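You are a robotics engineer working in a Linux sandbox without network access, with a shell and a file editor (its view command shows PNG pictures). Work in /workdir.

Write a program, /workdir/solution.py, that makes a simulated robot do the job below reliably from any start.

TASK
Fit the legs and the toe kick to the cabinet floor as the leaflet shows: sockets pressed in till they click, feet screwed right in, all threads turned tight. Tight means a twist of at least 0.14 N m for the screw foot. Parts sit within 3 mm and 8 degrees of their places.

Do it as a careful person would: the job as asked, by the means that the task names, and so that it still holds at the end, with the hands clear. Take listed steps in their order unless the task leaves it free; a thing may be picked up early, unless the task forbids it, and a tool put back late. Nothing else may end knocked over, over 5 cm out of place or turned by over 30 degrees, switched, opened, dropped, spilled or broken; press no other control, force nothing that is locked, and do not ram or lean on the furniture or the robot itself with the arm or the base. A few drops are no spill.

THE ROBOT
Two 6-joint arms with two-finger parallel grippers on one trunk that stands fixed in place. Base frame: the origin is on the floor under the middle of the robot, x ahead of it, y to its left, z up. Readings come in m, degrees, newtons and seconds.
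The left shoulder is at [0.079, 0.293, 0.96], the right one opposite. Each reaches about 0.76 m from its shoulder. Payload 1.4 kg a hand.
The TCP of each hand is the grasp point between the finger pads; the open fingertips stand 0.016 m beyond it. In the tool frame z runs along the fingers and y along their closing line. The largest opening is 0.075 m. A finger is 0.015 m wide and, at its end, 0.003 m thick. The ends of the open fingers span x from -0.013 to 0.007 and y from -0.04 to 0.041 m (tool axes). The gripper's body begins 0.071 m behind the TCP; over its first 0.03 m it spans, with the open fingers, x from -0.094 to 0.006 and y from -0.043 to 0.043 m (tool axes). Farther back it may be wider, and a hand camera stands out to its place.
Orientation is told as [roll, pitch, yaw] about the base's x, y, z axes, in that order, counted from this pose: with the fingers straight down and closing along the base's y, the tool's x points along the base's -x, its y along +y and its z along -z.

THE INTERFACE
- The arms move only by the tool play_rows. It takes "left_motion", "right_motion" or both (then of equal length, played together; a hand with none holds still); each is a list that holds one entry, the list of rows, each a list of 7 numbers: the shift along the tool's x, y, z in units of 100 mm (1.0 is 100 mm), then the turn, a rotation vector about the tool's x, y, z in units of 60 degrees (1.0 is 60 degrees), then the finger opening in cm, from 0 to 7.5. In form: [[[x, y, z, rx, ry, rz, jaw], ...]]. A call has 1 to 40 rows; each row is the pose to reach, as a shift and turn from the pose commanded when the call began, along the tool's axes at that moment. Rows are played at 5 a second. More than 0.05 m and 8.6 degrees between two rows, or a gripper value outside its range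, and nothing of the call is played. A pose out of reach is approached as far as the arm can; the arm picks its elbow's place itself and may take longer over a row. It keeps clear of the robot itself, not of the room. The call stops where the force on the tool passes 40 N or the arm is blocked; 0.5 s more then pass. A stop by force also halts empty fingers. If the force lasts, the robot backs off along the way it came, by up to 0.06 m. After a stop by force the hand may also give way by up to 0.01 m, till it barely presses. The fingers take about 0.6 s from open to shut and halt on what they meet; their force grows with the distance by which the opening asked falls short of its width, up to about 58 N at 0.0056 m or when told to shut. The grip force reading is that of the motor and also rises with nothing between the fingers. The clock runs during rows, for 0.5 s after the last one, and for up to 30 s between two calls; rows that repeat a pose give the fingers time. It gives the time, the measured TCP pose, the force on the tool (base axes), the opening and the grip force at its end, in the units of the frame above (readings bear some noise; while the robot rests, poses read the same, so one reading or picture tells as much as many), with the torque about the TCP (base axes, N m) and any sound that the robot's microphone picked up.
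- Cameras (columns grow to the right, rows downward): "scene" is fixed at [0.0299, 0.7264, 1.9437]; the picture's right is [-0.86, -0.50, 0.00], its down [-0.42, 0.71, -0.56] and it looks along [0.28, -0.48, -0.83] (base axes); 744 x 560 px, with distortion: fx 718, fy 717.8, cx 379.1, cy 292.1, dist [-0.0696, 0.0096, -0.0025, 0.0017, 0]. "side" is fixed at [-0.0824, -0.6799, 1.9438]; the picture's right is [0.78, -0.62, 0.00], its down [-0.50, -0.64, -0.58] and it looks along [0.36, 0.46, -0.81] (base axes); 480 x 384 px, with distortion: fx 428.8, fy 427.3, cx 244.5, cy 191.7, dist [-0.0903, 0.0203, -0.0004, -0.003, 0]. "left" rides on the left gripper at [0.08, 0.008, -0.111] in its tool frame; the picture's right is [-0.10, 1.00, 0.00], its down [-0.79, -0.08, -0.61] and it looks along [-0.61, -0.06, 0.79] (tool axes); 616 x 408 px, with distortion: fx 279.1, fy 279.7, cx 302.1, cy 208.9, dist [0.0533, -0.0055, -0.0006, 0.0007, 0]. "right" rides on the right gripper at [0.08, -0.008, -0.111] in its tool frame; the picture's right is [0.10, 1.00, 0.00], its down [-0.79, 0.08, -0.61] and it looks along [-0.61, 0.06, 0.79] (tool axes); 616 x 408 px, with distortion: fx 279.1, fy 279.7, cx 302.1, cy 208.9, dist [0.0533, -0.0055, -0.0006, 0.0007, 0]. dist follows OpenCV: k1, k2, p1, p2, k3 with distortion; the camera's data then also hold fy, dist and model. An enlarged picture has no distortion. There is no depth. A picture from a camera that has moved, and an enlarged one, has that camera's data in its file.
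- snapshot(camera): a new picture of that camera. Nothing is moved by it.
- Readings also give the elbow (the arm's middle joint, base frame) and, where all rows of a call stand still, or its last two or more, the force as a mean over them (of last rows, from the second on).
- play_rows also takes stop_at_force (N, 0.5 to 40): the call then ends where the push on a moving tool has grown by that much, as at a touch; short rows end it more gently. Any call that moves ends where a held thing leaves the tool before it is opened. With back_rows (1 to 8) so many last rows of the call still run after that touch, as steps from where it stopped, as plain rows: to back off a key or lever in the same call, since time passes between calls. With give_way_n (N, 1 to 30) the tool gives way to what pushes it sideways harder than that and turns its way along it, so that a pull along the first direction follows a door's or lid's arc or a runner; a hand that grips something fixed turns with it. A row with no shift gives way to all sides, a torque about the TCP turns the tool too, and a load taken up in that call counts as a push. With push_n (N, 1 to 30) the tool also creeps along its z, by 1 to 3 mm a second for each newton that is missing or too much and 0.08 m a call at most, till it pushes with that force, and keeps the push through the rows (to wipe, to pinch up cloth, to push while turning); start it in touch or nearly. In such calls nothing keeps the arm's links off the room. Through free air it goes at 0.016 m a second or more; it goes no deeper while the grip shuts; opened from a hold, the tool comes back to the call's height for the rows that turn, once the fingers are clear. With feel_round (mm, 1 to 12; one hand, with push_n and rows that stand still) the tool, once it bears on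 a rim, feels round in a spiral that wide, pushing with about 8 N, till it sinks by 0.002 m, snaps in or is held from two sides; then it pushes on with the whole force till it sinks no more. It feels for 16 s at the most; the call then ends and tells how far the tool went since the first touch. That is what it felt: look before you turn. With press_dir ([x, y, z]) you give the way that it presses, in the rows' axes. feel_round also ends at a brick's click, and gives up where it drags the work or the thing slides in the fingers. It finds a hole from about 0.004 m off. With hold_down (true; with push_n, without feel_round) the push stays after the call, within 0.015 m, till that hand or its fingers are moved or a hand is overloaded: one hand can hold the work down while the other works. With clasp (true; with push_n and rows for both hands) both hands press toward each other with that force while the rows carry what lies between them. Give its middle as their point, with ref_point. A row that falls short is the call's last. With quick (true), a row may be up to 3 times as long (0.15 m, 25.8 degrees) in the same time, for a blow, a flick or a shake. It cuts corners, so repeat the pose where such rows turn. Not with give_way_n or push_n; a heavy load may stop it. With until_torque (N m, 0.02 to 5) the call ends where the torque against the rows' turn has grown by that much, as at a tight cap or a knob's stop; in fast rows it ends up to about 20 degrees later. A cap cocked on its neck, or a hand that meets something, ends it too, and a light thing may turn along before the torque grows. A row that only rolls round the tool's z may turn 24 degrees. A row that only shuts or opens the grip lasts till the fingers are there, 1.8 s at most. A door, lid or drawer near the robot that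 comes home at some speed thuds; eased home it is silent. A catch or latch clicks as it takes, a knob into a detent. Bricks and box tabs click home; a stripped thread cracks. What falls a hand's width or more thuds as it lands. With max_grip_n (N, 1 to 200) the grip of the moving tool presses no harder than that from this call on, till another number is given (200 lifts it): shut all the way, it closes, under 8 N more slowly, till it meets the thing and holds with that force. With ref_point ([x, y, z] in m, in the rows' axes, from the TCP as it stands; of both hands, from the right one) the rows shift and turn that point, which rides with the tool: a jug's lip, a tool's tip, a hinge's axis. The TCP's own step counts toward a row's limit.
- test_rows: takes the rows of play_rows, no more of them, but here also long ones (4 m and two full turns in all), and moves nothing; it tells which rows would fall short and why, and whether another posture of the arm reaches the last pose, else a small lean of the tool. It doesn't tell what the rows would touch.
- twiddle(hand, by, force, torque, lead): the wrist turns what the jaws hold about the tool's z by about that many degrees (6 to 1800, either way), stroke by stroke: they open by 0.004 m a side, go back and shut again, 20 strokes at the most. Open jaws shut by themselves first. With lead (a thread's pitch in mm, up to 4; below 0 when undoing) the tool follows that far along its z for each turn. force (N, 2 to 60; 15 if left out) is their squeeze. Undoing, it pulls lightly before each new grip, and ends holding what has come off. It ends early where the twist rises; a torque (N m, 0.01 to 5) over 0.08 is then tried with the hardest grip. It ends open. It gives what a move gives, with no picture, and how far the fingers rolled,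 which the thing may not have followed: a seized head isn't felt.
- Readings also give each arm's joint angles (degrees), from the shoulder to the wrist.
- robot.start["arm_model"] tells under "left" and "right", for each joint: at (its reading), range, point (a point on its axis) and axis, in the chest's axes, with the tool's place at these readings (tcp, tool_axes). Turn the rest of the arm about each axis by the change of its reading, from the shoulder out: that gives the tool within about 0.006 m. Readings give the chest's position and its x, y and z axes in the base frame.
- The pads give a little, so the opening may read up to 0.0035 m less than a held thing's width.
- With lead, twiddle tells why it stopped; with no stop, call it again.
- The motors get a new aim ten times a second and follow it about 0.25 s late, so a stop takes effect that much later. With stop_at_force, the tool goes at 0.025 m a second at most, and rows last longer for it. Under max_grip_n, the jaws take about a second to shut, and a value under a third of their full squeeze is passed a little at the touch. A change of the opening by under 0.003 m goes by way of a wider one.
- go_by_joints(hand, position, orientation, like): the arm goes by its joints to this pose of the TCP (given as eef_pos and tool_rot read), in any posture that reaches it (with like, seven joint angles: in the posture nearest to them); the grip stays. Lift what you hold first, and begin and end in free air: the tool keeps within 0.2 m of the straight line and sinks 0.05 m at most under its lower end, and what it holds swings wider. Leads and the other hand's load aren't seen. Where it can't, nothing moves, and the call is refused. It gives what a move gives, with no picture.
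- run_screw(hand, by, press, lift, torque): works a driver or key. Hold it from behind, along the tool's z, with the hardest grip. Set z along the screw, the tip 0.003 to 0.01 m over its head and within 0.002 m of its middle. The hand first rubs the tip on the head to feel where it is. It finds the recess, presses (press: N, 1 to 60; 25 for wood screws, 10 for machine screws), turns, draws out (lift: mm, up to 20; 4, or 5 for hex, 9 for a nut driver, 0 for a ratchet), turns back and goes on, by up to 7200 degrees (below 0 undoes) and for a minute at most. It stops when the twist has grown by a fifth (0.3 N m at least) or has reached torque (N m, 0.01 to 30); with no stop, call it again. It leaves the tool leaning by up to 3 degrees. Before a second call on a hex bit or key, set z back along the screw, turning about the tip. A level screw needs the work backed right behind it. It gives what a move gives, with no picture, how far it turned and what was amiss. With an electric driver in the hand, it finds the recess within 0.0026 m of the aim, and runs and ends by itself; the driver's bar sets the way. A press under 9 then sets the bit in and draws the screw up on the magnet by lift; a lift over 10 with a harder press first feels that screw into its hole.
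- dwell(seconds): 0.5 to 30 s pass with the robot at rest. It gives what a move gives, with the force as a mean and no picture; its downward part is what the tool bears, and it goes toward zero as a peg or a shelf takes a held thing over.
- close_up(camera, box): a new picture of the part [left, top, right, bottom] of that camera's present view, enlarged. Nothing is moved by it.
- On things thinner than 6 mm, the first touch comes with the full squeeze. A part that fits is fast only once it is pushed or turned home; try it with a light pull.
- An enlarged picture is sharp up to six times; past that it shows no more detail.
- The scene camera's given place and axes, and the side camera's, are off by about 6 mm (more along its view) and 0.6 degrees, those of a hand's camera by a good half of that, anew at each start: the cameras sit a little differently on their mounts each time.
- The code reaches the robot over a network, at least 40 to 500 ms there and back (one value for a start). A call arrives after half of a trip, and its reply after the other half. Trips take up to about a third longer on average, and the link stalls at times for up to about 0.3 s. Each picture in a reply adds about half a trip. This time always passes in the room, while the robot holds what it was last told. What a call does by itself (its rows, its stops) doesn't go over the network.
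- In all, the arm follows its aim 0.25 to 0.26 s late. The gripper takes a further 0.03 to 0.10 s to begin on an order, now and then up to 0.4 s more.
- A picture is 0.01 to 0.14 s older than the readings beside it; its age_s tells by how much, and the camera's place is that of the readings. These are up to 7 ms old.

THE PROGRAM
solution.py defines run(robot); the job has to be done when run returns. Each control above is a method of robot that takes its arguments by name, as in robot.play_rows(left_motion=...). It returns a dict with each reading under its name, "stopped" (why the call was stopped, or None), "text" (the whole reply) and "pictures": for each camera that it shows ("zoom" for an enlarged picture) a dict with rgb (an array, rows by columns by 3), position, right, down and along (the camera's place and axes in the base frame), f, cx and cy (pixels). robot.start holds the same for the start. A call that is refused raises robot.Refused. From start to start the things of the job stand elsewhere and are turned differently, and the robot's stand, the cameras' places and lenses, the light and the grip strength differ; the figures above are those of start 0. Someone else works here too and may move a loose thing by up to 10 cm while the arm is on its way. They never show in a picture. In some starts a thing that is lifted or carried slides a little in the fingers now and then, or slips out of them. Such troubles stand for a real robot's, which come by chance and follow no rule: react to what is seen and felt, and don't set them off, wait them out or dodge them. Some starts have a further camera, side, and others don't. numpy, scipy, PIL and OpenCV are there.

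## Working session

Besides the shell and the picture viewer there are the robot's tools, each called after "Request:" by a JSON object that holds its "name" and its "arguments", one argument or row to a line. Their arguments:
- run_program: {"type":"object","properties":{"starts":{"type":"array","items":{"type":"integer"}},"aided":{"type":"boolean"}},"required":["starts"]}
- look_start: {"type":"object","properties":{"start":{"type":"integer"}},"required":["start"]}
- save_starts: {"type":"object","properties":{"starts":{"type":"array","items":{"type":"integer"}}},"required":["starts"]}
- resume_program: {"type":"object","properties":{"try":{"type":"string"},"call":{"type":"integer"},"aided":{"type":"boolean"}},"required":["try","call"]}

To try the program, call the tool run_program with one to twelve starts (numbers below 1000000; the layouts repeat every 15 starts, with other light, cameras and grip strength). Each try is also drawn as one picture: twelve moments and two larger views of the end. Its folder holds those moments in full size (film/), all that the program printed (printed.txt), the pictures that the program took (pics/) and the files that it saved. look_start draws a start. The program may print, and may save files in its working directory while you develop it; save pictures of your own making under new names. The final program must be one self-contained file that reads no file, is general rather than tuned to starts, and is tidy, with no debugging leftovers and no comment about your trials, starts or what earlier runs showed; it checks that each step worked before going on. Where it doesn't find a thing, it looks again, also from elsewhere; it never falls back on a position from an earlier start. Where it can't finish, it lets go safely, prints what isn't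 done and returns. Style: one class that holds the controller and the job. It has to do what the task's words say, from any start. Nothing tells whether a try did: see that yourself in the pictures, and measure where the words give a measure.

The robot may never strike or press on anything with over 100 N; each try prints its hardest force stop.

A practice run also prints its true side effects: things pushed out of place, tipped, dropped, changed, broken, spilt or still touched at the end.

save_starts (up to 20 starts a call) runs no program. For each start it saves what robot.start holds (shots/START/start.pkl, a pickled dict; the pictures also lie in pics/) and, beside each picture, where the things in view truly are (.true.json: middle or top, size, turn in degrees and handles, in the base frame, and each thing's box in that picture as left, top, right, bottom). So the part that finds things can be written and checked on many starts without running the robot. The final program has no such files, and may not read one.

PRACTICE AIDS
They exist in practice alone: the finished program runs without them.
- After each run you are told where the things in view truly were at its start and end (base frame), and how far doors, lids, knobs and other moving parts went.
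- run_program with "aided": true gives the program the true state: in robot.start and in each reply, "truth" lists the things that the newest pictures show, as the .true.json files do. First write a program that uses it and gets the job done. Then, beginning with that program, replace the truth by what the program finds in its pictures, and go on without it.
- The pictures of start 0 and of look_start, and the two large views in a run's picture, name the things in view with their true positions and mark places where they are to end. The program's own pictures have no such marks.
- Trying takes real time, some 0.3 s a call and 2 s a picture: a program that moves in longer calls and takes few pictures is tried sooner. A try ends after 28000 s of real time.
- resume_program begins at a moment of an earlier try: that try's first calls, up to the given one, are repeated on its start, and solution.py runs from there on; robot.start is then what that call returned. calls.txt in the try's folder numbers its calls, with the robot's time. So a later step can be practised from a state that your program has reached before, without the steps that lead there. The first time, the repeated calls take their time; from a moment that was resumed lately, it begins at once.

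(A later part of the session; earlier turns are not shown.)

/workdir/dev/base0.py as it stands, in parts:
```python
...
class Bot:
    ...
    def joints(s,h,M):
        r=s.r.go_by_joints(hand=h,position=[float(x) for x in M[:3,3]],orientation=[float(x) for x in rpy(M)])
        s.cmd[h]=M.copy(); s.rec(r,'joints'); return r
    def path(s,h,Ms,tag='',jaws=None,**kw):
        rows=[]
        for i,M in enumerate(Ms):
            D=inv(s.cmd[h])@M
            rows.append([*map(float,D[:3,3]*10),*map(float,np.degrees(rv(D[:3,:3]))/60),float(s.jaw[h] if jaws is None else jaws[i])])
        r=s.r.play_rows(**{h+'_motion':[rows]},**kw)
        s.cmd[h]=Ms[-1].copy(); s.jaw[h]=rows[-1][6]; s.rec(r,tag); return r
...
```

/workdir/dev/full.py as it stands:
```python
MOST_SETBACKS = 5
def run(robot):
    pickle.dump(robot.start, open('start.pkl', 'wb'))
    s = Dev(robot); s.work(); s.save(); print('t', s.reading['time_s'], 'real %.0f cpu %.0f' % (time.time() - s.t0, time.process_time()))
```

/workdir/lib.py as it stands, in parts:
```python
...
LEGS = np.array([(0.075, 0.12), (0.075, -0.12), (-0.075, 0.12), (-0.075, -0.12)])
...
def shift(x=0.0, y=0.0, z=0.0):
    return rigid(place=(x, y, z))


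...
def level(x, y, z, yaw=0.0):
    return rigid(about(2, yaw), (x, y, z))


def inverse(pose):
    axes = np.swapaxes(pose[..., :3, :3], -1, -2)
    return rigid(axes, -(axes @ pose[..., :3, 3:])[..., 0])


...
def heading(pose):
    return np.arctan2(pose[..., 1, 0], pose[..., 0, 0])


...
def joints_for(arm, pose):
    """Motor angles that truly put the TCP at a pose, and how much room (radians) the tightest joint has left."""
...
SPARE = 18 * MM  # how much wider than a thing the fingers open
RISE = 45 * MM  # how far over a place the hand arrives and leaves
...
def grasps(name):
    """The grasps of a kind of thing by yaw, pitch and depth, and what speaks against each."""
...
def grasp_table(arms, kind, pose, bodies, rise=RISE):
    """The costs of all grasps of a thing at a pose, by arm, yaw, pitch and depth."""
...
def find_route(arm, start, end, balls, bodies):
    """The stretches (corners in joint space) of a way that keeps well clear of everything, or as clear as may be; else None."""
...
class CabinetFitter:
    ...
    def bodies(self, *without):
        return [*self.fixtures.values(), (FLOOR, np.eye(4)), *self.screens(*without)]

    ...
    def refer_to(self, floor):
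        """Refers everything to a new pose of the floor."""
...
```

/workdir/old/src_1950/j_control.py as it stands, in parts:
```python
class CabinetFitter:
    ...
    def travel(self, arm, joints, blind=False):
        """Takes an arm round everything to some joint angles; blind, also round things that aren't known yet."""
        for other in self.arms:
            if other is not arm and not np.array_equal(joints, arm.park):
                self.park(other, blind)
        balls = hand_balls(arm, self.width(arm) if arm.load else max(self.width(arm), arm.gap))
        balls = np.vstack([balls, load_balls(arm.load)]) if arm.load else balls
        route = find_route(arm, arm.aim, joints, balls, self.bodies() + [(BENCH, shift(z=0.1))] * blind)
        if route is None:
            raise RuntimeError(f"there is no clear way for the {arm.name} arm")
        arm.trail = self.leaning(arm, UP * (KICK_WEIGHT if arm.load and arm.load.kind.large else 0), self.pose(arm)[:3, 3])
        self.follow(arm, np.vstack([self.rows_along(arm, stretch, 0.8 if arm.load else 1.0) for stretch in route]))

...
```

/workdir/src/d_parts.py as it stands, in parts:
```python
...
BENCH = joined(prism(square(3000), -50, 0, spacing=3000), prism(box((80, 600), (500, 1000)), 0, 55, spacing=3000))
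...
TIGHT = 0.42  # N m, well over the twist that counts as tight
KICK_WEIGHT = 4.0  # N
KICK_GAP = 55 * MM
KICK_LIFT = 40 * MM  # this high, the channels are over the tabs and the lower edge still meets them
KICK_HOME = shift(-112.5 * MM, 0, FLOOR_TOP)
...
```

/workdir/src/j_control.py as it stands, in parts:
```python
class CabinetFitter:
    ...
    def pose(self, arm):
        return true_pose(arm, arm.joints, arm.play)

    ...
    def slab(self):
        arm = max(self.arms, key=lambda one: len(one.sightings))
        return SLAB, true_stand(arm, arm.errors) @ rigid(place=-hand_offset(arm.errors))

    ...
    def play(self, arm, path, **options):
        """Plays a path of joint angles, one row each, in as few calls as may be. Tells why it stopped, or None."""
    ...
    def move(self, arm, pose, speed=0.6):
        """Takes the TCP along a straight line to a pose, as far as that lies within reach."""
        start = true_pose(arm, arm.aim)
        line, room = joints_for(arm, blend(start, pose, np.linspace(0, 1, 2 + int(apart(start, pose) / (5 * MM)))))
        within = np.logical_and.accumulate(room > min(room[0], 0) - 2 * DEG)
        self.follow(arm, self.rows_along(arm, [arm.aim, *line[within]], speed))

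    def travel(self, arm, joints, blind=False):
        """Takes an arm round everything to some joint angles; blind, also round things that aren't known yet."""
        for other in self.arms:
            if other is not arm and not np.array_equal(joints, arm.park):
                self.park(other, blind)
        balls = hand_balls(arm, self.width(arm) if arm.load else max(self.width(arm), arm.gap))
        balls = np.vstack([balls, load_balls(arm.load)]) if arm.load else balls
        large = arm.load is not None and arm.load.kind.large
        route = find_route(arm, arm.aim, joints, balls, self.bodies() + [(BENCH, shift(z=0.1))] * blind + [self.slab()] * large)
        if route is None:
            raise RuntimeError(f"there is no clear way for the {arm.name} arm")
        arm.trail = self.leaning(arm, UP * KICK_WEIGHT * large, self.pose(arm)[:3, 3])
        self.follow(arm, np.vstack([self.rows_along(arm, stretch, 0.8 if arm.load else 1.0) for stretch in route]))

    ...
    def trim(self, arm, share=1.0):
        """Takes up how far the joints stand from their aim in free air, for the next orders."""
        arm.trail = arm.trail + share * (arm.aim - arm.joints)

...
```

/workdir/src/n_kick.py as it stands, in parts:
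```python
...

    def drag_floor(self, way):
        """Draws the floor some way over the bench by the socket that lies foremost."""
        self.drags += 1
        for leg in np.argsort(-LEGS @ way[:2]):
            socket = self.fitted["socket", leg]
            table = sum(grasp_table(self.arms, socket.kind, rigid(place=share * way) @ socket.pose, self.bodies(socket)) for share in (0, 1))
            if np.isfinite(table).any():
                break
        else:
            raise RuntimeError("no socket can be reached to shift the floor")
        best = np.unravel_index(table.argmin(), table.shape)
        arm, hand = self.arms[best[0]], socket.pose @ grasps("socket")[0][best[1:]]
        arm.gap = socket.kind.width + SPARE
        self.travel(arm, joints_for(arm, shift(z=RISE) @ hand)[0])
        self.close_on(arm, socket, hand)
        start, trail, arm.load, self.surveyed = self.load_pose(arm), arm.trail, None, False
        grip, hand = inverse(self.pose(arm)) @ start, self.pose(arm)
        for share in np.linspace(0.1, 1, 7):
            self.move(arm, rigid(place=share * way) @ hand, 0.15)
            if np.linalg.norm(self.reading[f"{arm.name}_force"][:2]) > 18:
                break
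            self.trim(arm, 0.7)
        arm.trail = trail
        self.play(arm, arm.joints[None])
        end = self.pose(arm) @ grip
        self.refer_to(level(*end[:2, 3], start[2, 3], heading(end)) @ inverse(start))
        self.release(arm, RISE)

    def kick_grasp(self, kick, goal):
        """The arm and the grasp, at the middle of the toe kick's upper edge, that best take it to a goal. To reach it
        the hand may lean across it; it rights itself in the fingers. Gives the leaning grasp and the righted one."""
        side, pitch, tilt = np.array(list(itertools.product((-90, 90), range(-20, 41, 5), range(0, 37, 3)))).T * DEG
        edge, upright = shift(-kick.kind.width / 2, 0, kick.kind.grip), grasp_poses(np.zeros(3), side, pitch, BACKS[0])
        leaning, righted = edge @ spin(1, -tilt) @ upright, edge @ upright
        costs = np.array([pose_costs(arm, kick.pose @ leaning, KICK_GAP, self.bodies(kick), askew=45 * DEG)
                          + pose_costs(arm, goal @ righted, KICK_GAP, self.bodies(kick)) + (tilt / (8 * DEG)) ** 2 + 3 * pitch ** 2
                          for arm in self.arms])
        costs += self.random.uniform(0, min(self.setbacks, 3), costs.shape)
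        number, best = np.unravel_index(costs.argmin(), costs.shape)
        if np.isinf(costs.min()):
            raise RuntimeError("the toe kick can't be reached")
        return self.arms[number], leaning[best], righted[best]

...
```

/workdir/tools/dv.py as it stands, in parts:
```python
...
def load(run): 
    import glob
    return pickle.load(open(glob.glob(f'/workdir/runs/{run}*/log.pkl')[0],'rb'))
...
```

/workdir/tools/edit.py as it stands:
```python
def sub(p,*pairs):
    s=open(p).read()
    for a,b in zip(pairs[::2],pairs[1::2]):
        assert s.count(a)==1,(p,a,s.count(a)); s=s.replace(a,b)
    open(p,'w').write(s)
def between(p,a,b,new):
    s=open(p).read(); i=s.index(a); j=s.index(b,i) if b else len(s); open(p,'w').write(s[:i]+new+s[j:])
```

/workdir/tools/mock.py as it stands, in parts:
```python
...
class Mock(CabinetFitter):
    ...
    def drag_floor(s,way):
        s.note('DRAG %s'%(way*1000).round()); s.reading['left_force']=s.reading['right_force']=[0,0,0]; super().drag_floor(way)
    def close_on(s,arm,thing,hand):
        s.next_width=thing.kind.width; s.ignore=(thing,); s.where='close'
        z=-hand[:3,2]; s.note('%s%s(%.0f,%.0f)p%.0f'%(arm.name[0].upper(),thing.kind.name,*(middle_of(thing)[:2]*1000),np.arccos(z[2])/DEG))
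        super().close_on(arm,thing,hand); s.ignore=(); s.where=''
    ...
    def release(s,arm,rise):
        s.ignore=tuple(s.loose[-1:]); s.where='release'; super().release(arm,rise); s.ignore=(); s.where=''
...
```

```bash
cd /workdir; python3 - <<'E'
import sys; sys.path.insert(0,'tools')
from edit import *
sub('src/j_control.py','''        large = arm.load is not None and arm.load.kind.large
        route = find_route(arm, arm.aim, joints, balls, self.bodies() + [(BENCH, shift(z=0.1))] * blind + [self.slab()] * large)
''','''        bodies = self.bodies() + [(BENCH, shift(z=0.1))] * blind + [self.slab()] * bool(arm.load)
        route = find_route(arm, arm.aim, joints, balls, bodies)
''','UP * KICK_WEIGHT * large, self.pose','UP * (KICK_WEIGHT if arm.load and arm.load.kind.large else 0), self.pose')
between('src/n_kick.py','    def drag_floor(self, way):','    def kick_grasp(','''    def drag_floor(self, way):
        """Draws the floor some way over the bench by the foremost socket that a hand can take along."""
        self.drags += 1
        sockets = [self.fitted["socket", leg] for leg in np.argsort(-LEGS @ way[:2])]
        tables = [sum(grasp_table(self.arms, socket.kind, pose @ socket.pose, self.bodies(socket)) for pose in (np.eye(4), shift(*way)))
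                  + 30 * rank for rank, socket in enumerate(sockets)]
        if np.isinf(tables).all():
            raise RuntimeError("no socket can be reached to shift the floor")
        rank, number, *best = np.unravel_index(np.argmin(tables), np.shape(tables))
        arm, socket = self.arms[number], sockets[rank]
        arm.gap, hand = socket.kind.width + SPARE, socket.pose @ grasps("socket")[0][tuple(best)]
        self.travel(arm, joints_for(arm, shift(z=RISE) @ hand)[0])
        self.close_on(arm, socket, hand)
        arm.load, self.surveyed, hand, trail = None, False, self.pose(arm), arm.trail
        for share in np.linspace(0.1, 1, 7):
            self.move(arm, shift(*share * way) @ hand, 0.15)
            if np.linalg.norm(self.reading[f"{arm.name}_force"][:2]) > DRAG_FORCE:
                break
            self.trim(arm, 0.7)
        arm.trail = trail
        self.play(arm, arm.joints[None])
        end = self.pose(arm) @ inverse(hand) @ socket.pose
        self.refer_to(level(*end[:2, 3], socket.kind.seat, heading(end)) @ inverse(socket.pose))
        self.release(arm, RISE)

''')
sub('src/d_parts.py','KICK_WEIGHT = 4.0  # N\n','KICK_WEIGHT = 4.0  # N\nDRAG_FORCE = 18.0  # N, well over what it takes to slide the floor\n')
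E
./build.sh dev/full.py; export OMP_NUM_THREADS=1 OPENBLAS_NUM_THREADS=1; (timeout 550 python3 tools/mock.py 7,0,3 0 &  timeout 550 python3 tools/mock.py 7,10,6 -3; wait) | cut -c1-900
```

```text
Setback: no socket can be brought to its place.
Setback: no socket is to be seen.
Setback: no socket is to be seen.
Setback: no socket is to be seen.
Not done: 1 x socket, 4 x tube, 2 x clip, 4 x foot, 4 x screwing a foot tight, the toe kick.
== 7 sim 260 cpu 4 calls 91 pics 78 Rsocket(-123,236)p0 leg0 p0 Rsocket(-110,-378)p0 leg1 p0 Rsocket(-125,347)p15 leg2 p15
The legs and the toe kick are fitted.
== 7 sim 1053 cpu 27 calls 414 pics 130 Rsocket(-123,236)p0 leg0 p0 Rsocket(-125,347)p10 leg1 p10 Rsocket(-110,-378)p0 leg2 p0 Rsocket(-115,-276)p25 LOADSELF  -0 leg3 p25 DRAG [20. 80.  0.] Rsocket(75,120)p0 HIT  -2 HIT  -5 HIT  -6 Rtube(250,-115)p20 leg1 p20 Rtube(138,234)p35 leg0 p35 Rtube(17,374)p45 leg2 p45 Rtube(199,350)p70 down(-0,240)t0 Rtube(-0,240)p20 leg3 p20 Rclip(231,-504)p20 leg2 p20 Rclip(333,-354)p30 leg3 p30 Rfoot(134,-316)p0 leg1 p0 screwR 180 p0 Rfoot(228,-254)p10 leg0 p10 screwR 180 p10 Rfoot(-37,-342)p1 leg3 p0 screwR 180 p0 Rfoot(127,-397)p16 leg2 p45 screwR 180 p0 Rtoe kick(166,-62)p0 Rtoe kick(-134,-0)p0
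The legs and the toe kick are fitted.
== 10 sim 1037 cpu 25 calls 397 pics 122 Lsocket(-114,257)p0 leg0 p0 Rsocket(-112,-233)p0 leg1 p0 Rsocket(-119,-362)p5 leg3 p5 Lsocket(-120,408)p0 leg2 p0 Ltube(120,435)p20 leg0 p20 Ltube(4,441)p30 leg1 p30 Ltube(205,222)p20 leg3 p20 Ltube(145,217)p20 leg2 p20 Rclip(173,-274)p0 leg3 p0 Rclip(270,-177)p25 down(0,-0)t0 Rclip(0,-0)p5 leg2 p5 Rfoot(39,-443)p0 leg1 p0 screwR 180 p0 Rfoot(195,-423)p25 leg0 p25 screwL 180 p0 Rfoot(-149,-447)p0 leg3 p0 screwR 180 p0 Rfoot(320,-299)p40 leg2 p40 screwL 180 p0 Rtoe kick(191,-16)p22 Ltoe kick(-134,-0)p0
The legs and the toe kick are fitted.
== 0 sim 1111 cpu 29 calls 420 pics 131 Ltube(54,167)p5 down(15,315)t90 Lsocket(-128,454)p10 leg0 p10 Rsocket(-120,-237)p5 leg1 p5 Rsocket(-120,-341)p0 leg3 p0 Lsocket(-112,242)p0 leg2 p0 Ltube(-114,332)p20 leg0 p20 Ltube(202,259)p40 leg1 p40 Ltube(-31,452)p20 leg3 p20 Ltube(15,315)p40 leg2 p50 Rclip(119,-439)p0 leg3 p0 NIPRclip(326,-349)p50 way(-70,7) c8 Rclip(257,-342)p40 leg2 p40 Rfoot(-127,-444)p10 leg1 p10 screwR 180 p10 Rfoot(180,-247)p40 leg0 p40 screwL 160 p20 Rfoot(-17,-427)p0 leg3 p0 screwR 180 p0 Rfoot(-25,-246)p15 leg2 p15 screwL 180 p0 Rtoe kick(198,-2)p42 Ltoe kick(-134,-0)p0
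The legs and the toe kick are fitted.
== 6 sim 1109 cpu 32 calls 418 pics 126 Lsocket(-130,252)p0 leg0 p0 Rsocket(-134,-349)p0 leg1 p0 Rsocket(-138,-434)p0 leg3 p0 Lsocket(-130,402)p5 leg2 p5 Ltube(-58,497)p20 leg0 p20 Ltube(70,253)p30 leg1 p30 Ltube(266,194)p40 leg3 p40 Ltube(152,459)p30 down(30,285)t90 Ltube(30,285)p45 leg2 p45 Rclip(279,-382)p40 leg3 p40 Rclip(153,-231)p30 down(-75,0)t0 Lclip(-75,0)p0 leg2 p0 Rfoot(88,-455)p15 leg1 p15 screwR 170 p15 Rfoot(176,-335)p45 leg0 p45 screwL 180 p5 Rfoot(261,-220)p40 leg2 p40 screwL 180 p0 Ltoe kick(188,-4)p35 Lfoot(260,-22)p50 leg3 p50 screwR 180 p0 Rtoe kick(-134,-0)p0
Setback: no tube can be brought to its place.
Setback: no tube is to be seen.
Setback: no tube is to be seen.
Setback: no tube is to be seen.
Not done: 1 x tube, 2 x clip, 4 x foot, 4 x screwing a foot tight, the toe kick.
== 3 sim 483 cpu 25 calls 154 pics 99 Lsocket(-141,268)p0 leg0 p0 Rsocket(-94,-228)p0 leg1 p0 Rsocket(-98,-309)p0 leg3 p0 Lsocket(-9,432)p0 leg2 p0 Ltube(118,441)p20 leg0 p20 Ltube(265,162)p40 leg1 p40 Ltube(175,271)p20 down(-75,-0)t90 Rtube(-75,-0)p50 leg3 p40
```

```bash
cd /workdir; mkdir -p /tmp/sweep; cp lib.py /tmp/sweep/lib_021.py; cat > tools/sweep.sh <<'E'
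#!/bin/bash
# sweep.sh tag "zeros" "layouts": mock runs, one line each
export OMP_NUM_THREADS=1 OPENBLAS_NUM_THREADS=1
for z in $2; do timeout 3000 nice -n 19 python3 /workdir/tools/mock.py $3 $z 2>&1 | sed "s/^==/== z$z/" ; done > /tmp/sweep/$1.txt
E
chmod +x tools/sweep.sh; nohup setsid tools/sweep.sh a "-4 0 4" 0,1,2,3,4,5,6,7,8,9,10,11,12,13,14 >/dev/null 2>&1 &
```

```text
(no output)
```

Request:
{"name": "run_program", "arguments": {
  "starts": [52,67,61,71,69,73,60,62,65,68,72,64],
  "aided": true
}}

```text
start 52: the program ran to its end; ended at 1348 s after 724 calls; force stops 0; side effects: none; picture: runs/021_start52/film.png
truly, at the start (base frame, m): leg tube middle [0.685, -0.07, 0.785], turned 36.0 degrees; leg tube middle [0.672, -0.255, 0.785], turned 32.0 degrees; leg tube middle [0.797, -0.215, 0.785], turned 32.0 degrees; leg tube middle [0.502, -0.583, 0.785], turned -59.0 degrees; toe kick clip middle [0.221, -0.837, 0.749], turned 150.0 degrees; toe kick clip middle [0.387, -0.816, 0.749], turned -46.0 degrees; toe kick middle [0.468, -0.487, 0.796], turned -136.0 degrees; leg socket middle [0.061, -0.481, 0.758], turned -138.0 degrees; screw foot middle [0.138, -0.541, 0.767], turned -135.0 degrees; leg socket middle [0.42, -0.11, 0.758], turned -81.0 degrees; screw foot middle [0.209, -0.689, 0.759], turned 85.0 degrees; leg socket middle [-0.007, -0.556, 0.758], turned 106.0 degrees; screw foot middle [0.387, -0.666, 0.761], turned 21.0 degrees; leg socket middle [0.494, -0.034, 0.758], turned -34.0 degrees; screw foot middle [0.281, -0.64, 0.761], turned -21.0 degrees; holder block middle [0.138, -0.605, 0.752], turned -135.0 degrees
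truly, at the end (base frame, m): leg tube middle [0.432, -0.185, 0.81], turned 44.0 degrees; leg tube middle [0.54, -0.29, 0.811], turned 45.0 degrees; leg tube middle [0.262, -0.355, 0.811], turned 45.0 degrees; leg tube middle [0.368, -0.46, 0.811], turned -45.0 degrees; toe kick clip middle [0.426, -0.18, 0.795], turned -135.0 degrees; toe kick clip middle [0.257, -0.35, 0.795], turned -135.0 degrees; toe kick middle [0.318, -0.241, 0.808], turned -135.0 degrees; leg socket middle [0.263, -0.355, 0.768], turned 45.0 degrees; screw foot middle [0.262, -0.355, 0.857], turned -60.0 degrees; leg socket middle [0.539, -0.291, 0.768], turned -45.0 degrees; screw foot middle [0.432, -0.185, 0.857], turned 149.0 degrees; leg socket middle [0.432, -0.185, 0.767], turned -135.0 degrees; screw foot middle [0.368, -0.46, 0.857], turned 35.0 degrees; leg socket middle [0.369, -0.461, 0.768], turned -135.0 degrees; screw foot middle [0.541, -0.289, 0.858], turned 19.0 degrees; holder block middle [0.138, -0.605, 0.752], turned -135.0 degrees
Setback: the foot isn't where it was seen.
The legs and the toe kick are fitted.
t 1341.0 real 2821 cpu 162

start 67: the program ran to its end; ended at 527 s after 358 calls; force stops 0; side effects: none; picture: runs/021_start67/film.png
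truly, at the start (base frame, m): leg tube middle [0.685, -0.07, 0.785], turned 36.0 degrees; leg tube middle [0.672, -0.255, 0.785], turned 32.0 degrees; leg tube middle [0.797, -0.215, 0.785], turned 32.0 degrees; leg tube middle [0.502, -0.583, 0.785], turned -59.0 degrees; toe kick clip middle [0.221, -0.837, 0.749], turned 150.0 degrees; toe kick clip middle [0.387, -0.816, 0.749], turned -46.0 degrees; toe kick middle [0.468, -0.487, 0.796], turned -136.0 degrees; leg socket middle [0.061, -0.481, 0.758], turned -138.0 degrees; screw foot middle [0.138, -0.541, 0.767], turned -135.0 degrees; leg socket middle [0.42, -0.11, 0.758], turned -81.0 degrees; screw foot middle [0.209, -0.689, 0.759], turned 85.0 degrees; leg socket middle [-0.007, -0.556, 0.758], turned 106.0 degrees; screw foot middle [0.387, -0.666, 0.761], turned 21.0 degrees; leg socket middle [0.494, -0.034, 0.758], turned -34.0 degrees; screw foot middle [0.281, -0.64, 0.761], turned -22.0 degrees; holder block middle [0.138, -0.605, 0.752], turned -135.0 degrees
truly, at the end (base frame, m): leg tube middle [0.685, -0.07, 0.785], turned 36.0 degrees; leg tube middle [0.529, -0.051, 0.785], turned 92.0 degrees; leg tube middle [0.797, -0.215, 0.785], turned 32.0 degrees; leg tube middle [0.342, -0.481, 0.811], turned -45.0 degrees; toe kick clip middle [0.221, -0.837, 0.749], turned 150.0 degrees; toe kick clip middle [0.387, -0.816, 0.749], turned -46.0 degrees; toe kick middle [0.468, -0.487, 0.796], turned -136.0 degrees; leg socket middle [0.238, -0.375, 0.768], turned 45.0 degrees; screw foot middle [0.138, -0.541, 0.767], turned -135.0 degrees; leg socket middle [0.516, -0.312, 0.772], turned -46.0 degrees; screw foot middle [0.209, -0.689, 0.759], turned 85.0 degrees; leg socket middle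 [0.409, -0.206, 0.768], turned -135.0 degrees; screw foot middle [0.387, -0.666, 0.761], turned 21.0 degrees; leg socket middle [0.343, -0.481, 0.768], turned -135.0 degrees; screw foot middle [0.281, -0.64, 0.761], turned -22.0 degrees; holder block middle [0.138, -0.605, 0.752], turned -135.0 degrees
Setback: the fingers didn't close on the socket.
Setback: the fingers didn't close on the socket.
Setback: the fingers didn't close on the socket.
Setback: the leg isn't where it was seen.
Setback: the leg isn't where it was seen.
Setback: the leg isn't where it was seen.
Not done: 3 x tube, 2 x clip, 4 x foot, 4 x screwing a foot tight, the toe kick.
t 526.5 real 1391 cpu 152

start 61: the program ran to its end; ended at 1493 s after 927 calls; force stops 0; side effects: none; picture: runs/021_start61/film.png
truly, at the start (base frame, m): leg tube middle [0.381, 0.374, 0.785], turned -94.0 degrees; leg tube middle [0.327, 0.367, 0.785], turned 7.0 degrees; leg tube middle [0.574, 0.223, 0.785], turned 175.0 degrees; leg tube middle [0.532, 0.164, 0.785], turned -171.0 degrees; toe kick clip middle [0.703, -0.497, 0.749], turned 161.0 degrees; toe kick clip middle [0.616, -0.446, 0.749], turned -1.0 degrees; toe kick middle [0.622, -0.068, 0.796], turned -91.0 degrees; leg socket middle [0.277, -0.309, 0.758], turned -94.0 degrees; screw foot middle [0.389, -0.302, 0.767], turned -92.0 degrees; leg socket middle [0.285, 0.183, 0.758], turned 7.0 degrees; screw foot middle [0.43, -0.504, 0.761], turned -1.0 degrees; leg socket middle [0.268, -0.403, 0.758], turned 86.0 degrees; screw foot middle [0.603, -0.338, 0.761], turned 154.0 degrees; leg socket middle [0.277, 0.269, 0.758], turned -78.0 degrees; screw foot middle [0.347, -0.503, 0.761], turned 42.0 degrees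; holder block middle [0.425, 0.24, 0.752], turned -90.0 degrees
truly, at the end (base frame, m): leg tube middle [0.324, 0.05, 0.811], turned -180.0 degrees; leg tube middle [0.324, -0.19, 0.811], turned -90.0 degrees; leg tube middle [0.473, 0.05, 0.81], turned 179.0 degrees; leg tube middle [0.473, -0.19, 0.81], turned 91.0 degrees; toe kick clip middle [0.316, 0.05, 0.795], turned -90.0 degrees; toe kick clip middle [0.316, -0.19, 0.795], turned -90.0 degrees; toe kick middle [0.282, -0.07, 0.808], turned -90.0 degrees; leg socket middle [0.473, -0.19, 0.767], turned -90.0 degrees; screw foot middle [0.324, 0.05, 0.857], turned -49.0 degrees; leg socket middle [0.323, 0.05, 0.768], turned 0.0 degrees; screw foot middle [0.473, -0.19, 0.857], turned 44.0 degrees; leg socket middle [0.323, -0.19, 0.768], turned 90.0 degrees; screw foot middle [0.473, 0.05, 0.857], turned -162.0 degrees; leg socket middle [0.473, 0.05, 0.767], turned -90.0 degrees; screw foot middle [0.324, -0.19, 0.857], turned 88.0 degrees; holder block middle [0.432, -0.349, 0.752], turned -92.0 degrees
Setback: the foot doesn't come right in and tight.
The legs and the toe kick are fitted.
t 1489.8 real 3205 cpu 112

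start 71: the program ran to its end; ended at 1446 s after 791 calls; force stops 0; side effects: none; picture: runs/021_start71/film.png
truly, at the start (base frame, m): leg tube middle [0.291, 0.298, 0.785], turned -147.0 degrees; leg tube middle [0.653, 0.213, 0.785], turned -20.0 degrees; leg tube middle [0.446, 0.439, 0.785], turned 160.0 degrees; leg tube middle [0.582, 0.247, 0.785], turned -141.0 degrees; toe kick clip middle [0.661, -0.108, 0.749], turned -68.0 degrees; toe kick clip middle [0.61, -0.455, 0.749], turned 152.0 degrees; toe kick middle [0.578, -0.018, 0.796], turned -88.0 degrees; leg socket middle [0.272, -0.254, 0.758], turned -69.0 degrees; screw foot middle [0.324, -0.478, 0.761], turned 52.0 degrees; leg socket middle [0.275, 0.222, 0.758], turned -68.0 degrees; screw foot middle [0.71, -0.37, 0.761], turned 105.0 degrees; leg socket middle [0.267, -0.344, 0.758], turned 100.0 degrees; screw foot middle [0.214, -0.462, 0.761], turned -102.0 degrees; leg socket middle [0.292, 0.378, 0.758], turned 53.0 degrees; screw foot middle [0.578, -0.32, 0.761], turned -175.0 degrees; holder block middle [0.425, 0.29, 0.752], turned -90.0 degrees
truly, at the end (base frame, m): leg tube middle [0.323, -0.14, 0.81], turned 178.0 degrees; leg tube middle [0.473, -0.14, 0.811], turned -90.0 degrees; leg tube middle [0.495, -0.297, 0.783], turned 125.0 degrees; leg tube middle [0.473, 0.1, 0.811], turned 179.0 degrees; toe kick clip middle [0.33, 0.065, 0.779], turned -41.0 degrees; toe kick clip middle [0.315, -0.14, 0.795], turned -88.0 degrees; toe kick middle [0.261, -0.019, 0.808], turned -90.0 degrees; leg socket middle [0.473, -0.14, 0.768], turned 0.0 degrees; screw foot middle [0.473, -0.14, 0.857], turned 111.0 degrees; leg socket middle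 [0.323, 0.1, 0.767], turned 0.0 degrees; screw foot middle [0.555, -0.303, 0.77], turned 85.0 degrees; leg socket middle [0.323, -0.14, 0.767], turned 90.0 degrees; screw foot middle [0.323, -0.14, 0.857], turned -29.0 degrees; leg socket middle [0.473, 0.1, 0.768], turned -90.0 degrees; screw foot middle [0.473, 0.1, 0.857], turned -131.0 degrees; blue lead middle [0.309, 0.58, 0.743]
Setback: the right arm was stopped: stopped in row 6 (right hand): the arm was blocked; the commanded pose is now the measured one.
Setback: the right arm was stopped: stopped in row 9 (right hand): the arm was blocked; the commanded pose is now the measured one.
Setback: no foot can be brought to its place.
Setback: no foot can be brought to its place.
Setback: no foot is to be seen.
Setback: no foot can be brought to its place.
Not done: 1 x foot, 1 x screwing a foot tight, the toe kick.
t 1446.0 real 3168 cpu 226

start 69: the program ran to its end; ended at 1573 s after 880 calls; force stops 0; side effects: none; picture: runs/021_start69/film.png
truly, at the start (base frame, m): leg tube middle [0.277, 0.327, 0.785], turned -105.0 degrees; leg tube middle [0.444, 0.191, 0.791], turned -89.0 degrees; leg tube middle [0.325, 0.264, 0.785], turned 69.0 degrees; leg tube middle [0.567, 0.357, 0.785], turned -14.0 degrees; toe kick clip middle [0.722, -0.235, 0.749], turned -171.0 degrees; toe kick clip middle [0.382, -0.511, 0.749], turned -54.0 degrees; toe kick middle [0.645, -0.109, 0.796], turned -88.0 degrees; leg socket middle [0.285, -0.293, 0.758], turned 91.0 degrees; screw foot middle [0.368, -0.314, 0.761], turned -155.0 degrees; leg socket middle [0.346, 0.171, 0.758], turned -106.0 degrees; screw foot middle [0.632, -0.376, 0.761], turned -3.0 degrees; leg socket middle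 [0.315, -0.419, 0.758], turned -100.0 degrees; screw foot middle [0.491, -0.515, 0.761], turned 180.0 degrees; leg socket middle [0.409, 0.39, 0.758], turned -23.0 degrees; screw foot middle [0.764, -0.487, 0.761], turned 107.0 degrees; holder block middle [0.489, 0.236, 0.752], turned -89.0 degrees
truly, at the end (base frame, m): leg tube middle [0.373, -0.19, 0.811], turned -90.0 degrees; leg tube middle [0.523, -0.19, 0.81], turned -90.0 degrees; leg tube middle [0.523, 0.05, 0.81], turned -2.0 degrees; leg tube middle [0.374, 0.05, 0.811], turned -90.0 degrees; toe kick clip middle [0.366, 0.051, 0.795], turned -91.0 degrees; toe kick clip middle [0.365, -0.189, 0.795], turned -91.0 degrees; toe kick middle [0.332, -0.068, 0.808], turned -90.0 degrees; leg socket middle [0.523, -0.19, 0.767], turned 90.0 degrees; screw foot middle [0.523, -0.19, 0.857], turned -140.0 degrees; leg socket middle [0.523, 0.05, 0.767], turned -90.0 degrees; screw foot middle [0.374, 0.05, 0.857], turned 41.0 degrees; leg socket middle [0.373, -0.19, 0.768], turned -90.0 degrees; screw foot middle [0.523, 0.05, 0.857], turned -122.0 degrees; leg socket middle [0.373, 0.05, 0.768], turned 0.0 degrees; screw foot middle [0.373, -0.19, 0.857], turned 121.0 degrees; blue lead middle [0.359, 0.53, 0.743]
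Setback: the clip isn't where it was seen.
The legs and the toe kick are fitted.
t 1568.9 real 3150 cpu 122

start 73: the program ran to its end; ended at 814 s after 375 calls; force stops 0; side effects: none; picture: runs/021_start73/film.png
truly, at the start (base frame, m): leg tube middle [0.514, 0.388, 0.785], turned -121.0 degrees; leg tube middle [0.554, 0.221, 0.785], turned 66.0 degrees; leg tube middle [0.661, 0.299, 0.785], turned -172.0 degrees; leg tube middle [0.424, 0.152, 0.775], turned -180.0 degrees; toe kick clip middle [0.653, -0.074, 0.749], turned 74.0 degrees; toe kick clip middle [0.649, -0.239, 0.749], turned 84.0 degrees; toe kick middle [0.579, -0.02, 0.796], turned -90.0 degrees; leg socket middle [0.289, -0.277, 0.758], turned 150.0 degrees; screw foot middle [0.388, -0.475, 0.761], turned -20.0 degrees; leg socket middle [0.247, 0.235, 0.758], turned -74.0 degrees; screw foot middle [0.312, -0.473, 0.761], turned 2.0 degrees; leg socket middle [0.287, -0.383, 0.758], turned 16.0 degrees; screw foot middle [0.654, 0.026, 0.761], turned -88.0 degrees; leg socket middle [0.367, 0.441, 0.758], turned 23.0 degrees; screw foot middle [0.653, -0.345, 0.761], turned 26.0 degrees; holder block middle [0.425, -0.33, 0.752], turned -90.0 degrees
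truly, at the end (base frame, m): leg tube middle [0.473, 0.1, 0.811], turned 179.0 degrees; leg tube middle [0.323, -0.14, 0.811], turned -1.0 degrees; leg tube middle [0.473, -0.14, 0.811], turned -178.0 degrees; leg tube middle [0.424, 0.193, 0.779], turned -171.0 degrees; toe kick clip middle [0.653, -0.074, 0.749], turned 74.0 degrees; toe kick clip middle [0.649, -0.239, 0.749], turned 84.0 degrees; toe kick middle [0.579, -0.02, 0.796], turned -90.0 degrees; leg socket middle [0.473, -0.14, 0.768], turned -90.0 degrees; screw foot middle [0.388, -0.475, 0.761], turned -20.0 degrees; leg socket middle [0.323, 0.1, 0.768], turned 0.0 degrees; screw foot middle [0.312, -0.473, 0.761], turned 2.0 degrees; leg socket middle [0.323, -0.14, 0.768], turned 0.0 degrees; screw foot middle [0.654, 0.026, 0.761], turned -88.0 degrees; leg socket middle [0.473, 0.1, 0.768], turned -90.0 degrees; screw foot middle [0.653, -0.345, 0.761], turned 26.0 degrees; blue lead middle [0.309, 0.58, 0.743]
Setback: the left arm was stopped: stopped in row 7 (left hand): the held thing left the tool; the commanded pose is now the measured one.
Setback: no tube can be brought to its place.
Setback: no tube can be brought to its place.
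Setback: no tube can be brought to its place.
Setback: no tube is to be seen.
Setback: no tube is to be seen.
Not done: 1 x tube, 2 x clip, 4 x foot, 4 x screwing a foot tight, the toe kick.
t 813.6 real 1792 cpu 362

start 60: the program ran to its end; ended at 1274 s after 767 calls; force stops 0; side effects: none; picture: runs/021_start60/film.png
truly, at the start (base frame, m): leg tube middle [0.417, 0.432, 0.785], turned -178.0 degrees; leg tube middle [0.335, 0.312, 0.785], turned 158.0 degrees; leg tube middle [0.5, 0.156, 0.775], turned 9.0 degrees; leg tube middle [0.65, 0.239, 0.785], turned -56.0 degrees; toe kick clip middle [0.569, -0.467, 0.749], turned 17.0 degrees; toe kick clip middle [0.766, -0.366, 0.749], turned -111.0 degrees; toe kick middle [0.638, -0.019, 0.796], turned -87.0 degrees; leg socket middle [0.329, -0.257, 0.758], turned -100.0 degrees; screw foot middle [0.422, -0.265, 0.767], turned -83.0 degrees; leg socket middle [0.335, 0.223, 0.758], turned -62.0 degrees; screw foot middle [0.629, -0.268, 0.761], turned -59.0 degrees; leg socket middle [0.327, -0.362, 0.758], turned -79.0 degrees; screw foot middle [0.433, -0.447, 0.761], turned -29.0 degrees; leg socket middle [0.32, 0.435, 0.758], turned 139.0 degrees; screw foot middle [0.322, -0.464, 0.761], turned 142.0 degrees; holder block middle [0.472, -0.304, 0.752], turned -83.0 degrees
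truly, at the end (base frame, m): leg tube middle [0.373, -0.14, 0.81], turned 89.0 degrees; leg tube middle [0.477, 0.023, 0.803], turned 165.0 degrees; leg tube middle [0.373, 0.1, 0.81], turned 178.0 degrees; leg tube middle [0.523, -0.14, 0.81], turned -91.0 degrees; toe kick clip middle [0.364, -0.14, 0.795], turned -90.0 degrees; toe kick clip middle [0.365, 0.1, 0.795], turned -91.0 degrees; toe kick middle [0.638, -0.019, 0.796], turned -87.0 degrees; leg socket middle [0.523, -0.14, 0.767], turned -90.0 degrees; screw foot middle [0.373, 0.1, 0.857], turned -10.0 degrees; leg socket middle [0.373, 0.1, 0.767], turned 90.0 degrees; screw foot middle [0.477, 0.023, 0.865], turned -30.0 degrees; leg socket middle [0.373, -0.14, 0.767], turned -90.0 degrees; screw foot middle [0.373, -0.14, 0.857], turned 30.0 degrees; leg socket middle [0.523, 0.1, 0.767], turned 90.0 degrees; screw foot middle [0.523, -0.14, 0.857], turned -175.0 degrees; blue lead middle [0.359, 0.58, 0.743]
Setback: the socket has left the hand.
Setback: the leg isn't where it was seen.
Setback: the right arm was stopped: stopped in row 6 (right hand): the arm was blocked; the commanded pose is now the measured one.
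Setback: the foot isn't where it was seen.
Setback: the foot isn't where it was seen.
Setback: the foot isn't where it was seen.
Not done: 1 x foot, 1 x screwing a foot tight, the toe kick.
t 1273.7 real 2591 cpu 238

start 62: the program ran to its end; ended at 671 s after 358 calls; force stops 0; side effects: legs leg3 on the floor; picture: runs/021_start62/film.png
truly, at the start (base frame, m): leg tube middle [0.651, 0.087, 0.785], turned 50.0 degrees; leg tube middle [0.529, 0.349, 0.785], turned 47.0 degrees; leg tube middle [0.253, 0.206, 0.785], turned -112.0 degrees; leg tube middle [0.682, 0.164, 0.785], turned -117.0 degrees; toe kick clip middle [0.603, -0.398, 0.749], turned -136.0 degrees; toe kick clip middle [0.31, -0.559, 0.749], turned 91.0 degrees; toe kick middle [0.611, -0.134, 0.796], turned -100.0 degrees; leg socket middle [0.238, -0.392, 0.758], turned 20.0 degrees; screw foot middle [0.583, -0.512, 0.761], turned 40.0 degrees; leg socket middle [0.286, 0.134, 0.758], turned -112.0 degrees; screw foot middle [0.326, -0.385, 0.761], turned -137.0 degrees; leg socket middle [0.28, -0.475, 0.758], turned -90.0 degrees; screw foot middle [0.44, -0.556, 0.761], turned 76.0 degrees; leg socket middle [0.411, 0.355, 0.758], turned 67.0 degrees; screw foot middle [0.47, -0.475, 0.767], turned -90.0 degrees; blue lead middle [0.309, 0.48, 0.743]
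truly, at the end (base frame, m): leg tube middle [0.323, 0.0, 0.811], turned -1.0 degrees; leg tube middle [0.472, 0.0, 0.811], turned -91.0 degrees; leg tube middle [-0.351, 0.928, 0.017], turned 82.0 degrees; leg tube middle [0.322, -0.24, 0.811], turned 179.0 degrees; toe kick clip middle [0.603, -0.398, 0.749], turned -136.0 degrees; toe kick clip middle [0.31, -0.559, 0.749], turned 91.0 degrees; toe kick middle [0.611, -0.134, 0.796], turned -100.0 degrees; leg socket middle [0.322, -0.241, 0.768], turned 0.0 degrees; screw foot middle [0.583, -0.512, 0.761], turned 40.0 degrees; leg socket middle [0.472, 0.0, 0.768], turned -180.0 degrees; screw foot middle [0.326, -0.385, 0.761], turned -137.0 degrees; leg socket middle [0.472, -0.24, 0.768], turned -90.0 degrees; screw foot middle [0.44, -0.556, 0.761], turned 76.0 degrees; leg socket middle [0.323, 0.0, 0.768], turned -90.0 degrees; screw foot middle [0.47, -0.475, 0.767], turned -90.0 degrees; blue lead middle [0.309, 0.48, 0.743]
Setback: the fingers didn't close on the socket.
Setback: no tube is to be seen.
Setback: no tube is to be seen.
Setback: no tube is to be seen.
Setback: no tube is to be seen.
Setback: no tube is to be seen.
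Not done: 1 x tube, 2 x clip, 4 x foot, 4 x screwing a foot tight, the toe kick.
t 671.4 real 1587 cpu 241

start 65: the program ran to its end; ended at 1423 s after 708 calls; force stops 0; side effects: none; picture: runs/021_start65/film.png
truly, at the start (base frame, m): leg tube middle [0.373, 0.399, 0.785], turned 103.0 degrees; leg tube middle [0.294, 0.396, 0.785], turned -15.0 degrees; leg tube middle [0.575, 0.17, 0.785], turned 124.0 degrees; leg tube middle [0.641, 0.196, 0.785], turned 138.0 degrees; toe kick clip middle [0.534, -0.395, 0.749], turned 5.0 degrees; toe kick clip middle [0.667, -0.401, 0.749], turned -166.0 degrees; toe kick middle [0.607, -0.115, 0.796], turned -90.0 degrees; leg socket middle [0.241, -0.321, 0.758], turned -59.0 degrees; screw foot middle [0.37, -0.32, 0.767], turned -91.0 degrees; leg socket middle [0.285, 0.176, 0.758], turned -63.0 degrees; screw foot middle [0.244, -0.509, 0.761], turned -158.0 degrees; leg socket middle [0.256, -0.427, 0.758], turned -90.0 degrees; screw foot middle [0.46, -0.321, 0.767], turned -91.0 degrees; leg socket middle [0.283, 0.309, 0.758], turned 64.0 degrees; screw foot middle [0.377, -0.512, 0.761], turned -124.0 degrees; holder block middle [0.425, 0.24, 0.752], turned -90.0 degrees
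truly, at the end (base frame, m): leg tube middle [0.473, -0.19, 0.811], turned 0.0 degrees; leg tube middle [0.323, 0.051, 0.811], turned -90.0 degrees; leg tube middle [0.473, 0.05, 0.81], turned 88.0 degrees; leg tube middle [0.323, -0.19, 0.81], turned 90.0 degrees; toe kick clip middle [0.315, -0.19, 0.795], turned -91.0 degrees; toe kick clip middle [0.315, 0.051, 0.795], turned -90.0 degrees; toe kick middle [0.282, -0.069, 0.808], turned -90.0 degrees; leg socket middle [0.473, -0.19, 0.768], turned 0.0 degrees; screw foot middle [0.323, 0.051, 0.857], turned -30.0 degrees; leg socket middle [0.323, 0.05, 0.768], turned 0.0 degrees; screw foot middle [0.473, 0.05, 0.857], turned -38.0 degrees; leg socket middle [0.323, -0.19, 0.767], turned -90.0 degrees; screw foot middle [0.323, -0.19, 0.857], turned -61.0 degrees; leg socket middle [0.473, 0.05, 0.767], turned 90.0 degrees; screw foot middle [0.473, -0.19, 0.857], turned -79.0 degrees; blue lead middle [0.309, 0.53, 0.743]
The legs and the toe kick are fitted.
t 1417.9 real 2788 cpu 86

start 68: the program ran to its end; ended at 1416 s after 901 calls; force stops 0; side effects: none; picture: runs/021_start68/film.png
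truly, at the start (base frame, m): leg tube middle [0.485, 0.517, 0.785], turned -68.0 degrees; leg tube middle [0.304, 0.512, 0.785], turned 38.0 degrees; leg tube middle [0.666, 0.34, 0.785], turned 170.0 degrees; leg tube middle [0.421, 0.533, 0.785], turned 103.0 degrees; toe kick clip middle [0.709, -0.015, 0.749], turned 179.0 degrees; toe kick clip middle [0.702, -0.199, 0.749], turned -177.0 degrees; toe kick middle [0.631, 0.078, 0.796], turned -94.0 degrees; leg socket middle [0.313, -0.192, 0.758], turned 38.0 degrees; screw foot middle [0.572, -0.353, 0.761], turned 37.0 degrees; leg socket middle [0.32, 0.331, 0.758], turned -113.0 degrees; screw foot middle [0.435, -0.25, 0.767], turned -95.0 degrees; leg socket middle [0.314, -0.299, 0.758], turned -171.0 degrees; screw foot middle [0.588, -0.228, 0.759], turned -125.0 degrees; leg socket middle [0.312, 0.427, 0.758], turned -82.0 degrees; screw foot middle [0.434, -0.357, 0.761], turned 178.0 degrees; holder block middle [0.483, -0.209, 0.752], turned -95.0 degrees
truly, at the end (base frame, m): leg tube middle [0.373, -0.04, 0.81], turned 180.0 degrees; leg tube middle [0.523, 0.201, 0.811], turned 0.0 degrees; leg tube middle [0.373, 0.2, 0.811], turned 180.0 degrees; leg tube middle [0.522, -0.041, 0.811], turned -2.0 degrees; toe kick clip middle [0.365, 0.199, 0.795], turned -89.0 degrees; toe kick clip middle [0.365, -0.041, 0.795], turned -89.0 degrees; toe kick middle [0.331, 0.078, 0.808], turned -90.0 degrees; leg socket middle [0.522, -0.041, 0.768], turned 0.0 degrees; screw foot middle [0.523, 0.201, 0.857], turned -99.0 degrees; leg socket middle [0.373, 0.2, 0.768], turned -90.0 degrees; screw foot middle [0.373, -0.04, 0.857], turned 25.0 degrees; leg socket middle [0.372, -0.04, 0.767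], turned 180.0 degrees; screw foot middle [0.373, 0.2, 0.857], turned -75.0 degrees; leg socket middle [0.523, 0.2, 0.768], turned -90.0 degrees; screw foot middle [0.522, -0.041, 0.857], turned -109.0 degrees; blue lead middle [0.359, 0.68, 0.743]
Setback: no clip can be brought to its place.
Setback: no clip can be brought to its place.
Setback: no clip is to be seen.
The legs and the toe kick are fitted.
t 1413.6 real 3218 cpu 211

start 72: the program ran to its end; ended at 1759 s after 985 calls; force stops 0; side effects: none; picture: runs/021_start72/film.png
truly, at the start (base frame, m): leg tube middle [0.393, 0.347, 0.785], turned 83.0 degrees; leg tube middle [0.579, 0.334, 0.785], turned 157.0 degrees; leg tube middle [0.686, 0.128, 0.785], turned 17.0 degrees; leg tube middle [0.737, 0.21, 0.785], turned 7.0 degrees; toe kick clip middle [0.653, -0.451, 0.749], turned -6.0 degrees; toe kick clip middle [0.637, -0.547, 0.749], turned -59.0 degrees; toe kick middle [0.702, -0.192, 0.796], turned -107.0 degrees; leg socket middle [0.385, -0.349, 0.758], turned -101.0 degrees; screw foot middle [0.741, -0.514, 0.761], turned 45.0 degrees; leg socket middle [0.391, 0.168, 0.758], turned -41.0 degrees; screw foot middle [0.473, -0.36, 0.767], turned 17.0 degrees; leg socket middle [0.363, -0.462, 0.758], turned -95.0 degrees; screw foot middle [0.564, -0.355, 0.767], turned -86.0 degrees; leg socket middle [0.381, 0.259, 0.758], turned 51.0 degrees; screw foot middle [0.42, -0.557, 0.761], turned 113.0 degrees; holder block middle [0.525, 0.19, 0.752], turned -90.0 degrees
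truly, at the end (base frame, m): leg tube middle [0.574, 0.0, 0.81], turned 0.0 degrees; leg tube middle [0.573, -0.241, 0.811], turned 89.0 degrees; leg tube middle [0.424, 0.0, 0.81], turned 0.0 degrees; leg tube middle [0.423, -0.24, 0.811], turned -90.0 degrees; toe kick clip middle [0.416, 0.0, 0.795], turned -91.0 degrees; toe kick clip middle [0.415, -0.24, 0.795], turned -91.0 degrees; toe kick middle [0.381, -0.119, 0.808], turned -90.0 degrees; leg socket middle [0.573, -0.241, 0.768], turned -90.0 degrees; screw foot middle [0.424, 0.0, 0.857], turned 89.0 degrees; leg socket middle [0.574, -0.001, 0.767], turned -90.0 degrees; screw foot middle [0.423, -0.24, 0.857], turned 33.0 degrees; leg socket middle [0.423, -0.24, 0.768], turned -90.0 degrees; screw foot middle [0.574, 0.0, 0.857], turned -55.0 degrees; leg socket middle [0.424, 0.0, 0.767], turned 90.0 degrees; screw foot middle [0.573, -0.241, 0.857], turned 171.0 degrees; blue lead middle [0.409, 0.48, 0.743]
Setback: the socket isn't where it was seen.
The legs and the toe kick are fitted.
t 1754.0 real 3669 cpu 101

start 64: the program ran to its end; ended at 1232 s after 811 calls; force stops 0; side effects: none; picture: runs/021_start64/film.png
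truly, at the start (base frame, m): leg tube middle [0.441, 0.36, 0.785], turned 9.0 degrees; leg tube middle [0.716, 0.162, 0.785], turned 109.0 degrees; leg tube middle [0.447, 0.419, 0.785], turned -121.0 degrees; leg tube middle [0.528, 0.142, 0.785], turned 176.0 degrees; toe kick clip middle [0.747, -0.292, 0.749], turned -91.0 degrees; toe kick clip middle [0.529, -0.516, 0.749], turned 88.0 degrees; toe kick middle [0.679, -0.07, 0.796], turned -90.0 degrees; leg socket middle [0.362, -0.318, 0.758], turned 90.0 degrees; screw foot middle [0.413, -0.398, 0.76], turned -91.0 degrees; leg socket middle [0.357, 0.168, 0.758], turned -116.0 degrees; screw foot middle [0.686, -0.377, 0.761], turned -28.0 degrees; leg socket middle [0.404, -0.513, 0.758], turned 151.0 degrees; screw foot middle [0.622, -0.526, 0.761], turned -90.0 degrees; leg socket middle [0.356, 0.267, 0.758], turned -176.0 degrees; screw foot middle [0.352, -0.401, 0.761], turned -168.0 degrees; blue lead middle [0.409, 0.53, 0.743]
truly, at the end (base frame, m): leg tube middle [0.573, -0.191, 0.81], turned -90.0 degrees; leg tube middle [0.423, -0.19, 0.811], turned 90.0 degrees; leg tube middle [0.424, 0.05, 0.81], turned 179.0 degrees; leg tube middle [0.573, 0.05, 0.811], turned -180.0 degrees; toe kick clip middle [0.416, 0.05, 0.795], turned -90.0 degrees; toe kick clip middle [0.414, -0.191, 0.795], turned -90.0 degrees; toe kick middle [0.381, -0.07, 0.808], turned -90.0 degrees; leg socket middle [0.573, -0.191, 0.767], turned 90.0 degrees; screw foot middle [0.422, -0.19, 0.857], turned 6.0 degrees; leg socket middle [0.574, 0.049, 0.768], turned -90.0 degrees; screw foot middle [0.573, 0.05, 0.857], turned 3.0 degrees; leg socket middle [0.423, -0.19, 0.768], turned 180.0 degrees;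 screw foot middle [0.424, 0.05, 0.857], turned -31.0 degrees; leg socket middle [0.424, 0.05, 0.767], turned 180.0 degrees; screw foot middle [0.573, -0.191, 0.857], turned -138.0 degrees; blue lead middle [0.409, 0.53, 0.743]
Setback: the foot isn't where it was seen.
The legs and the toe kick are fitted.
t 1230.9 real 2511 cpu 115
```

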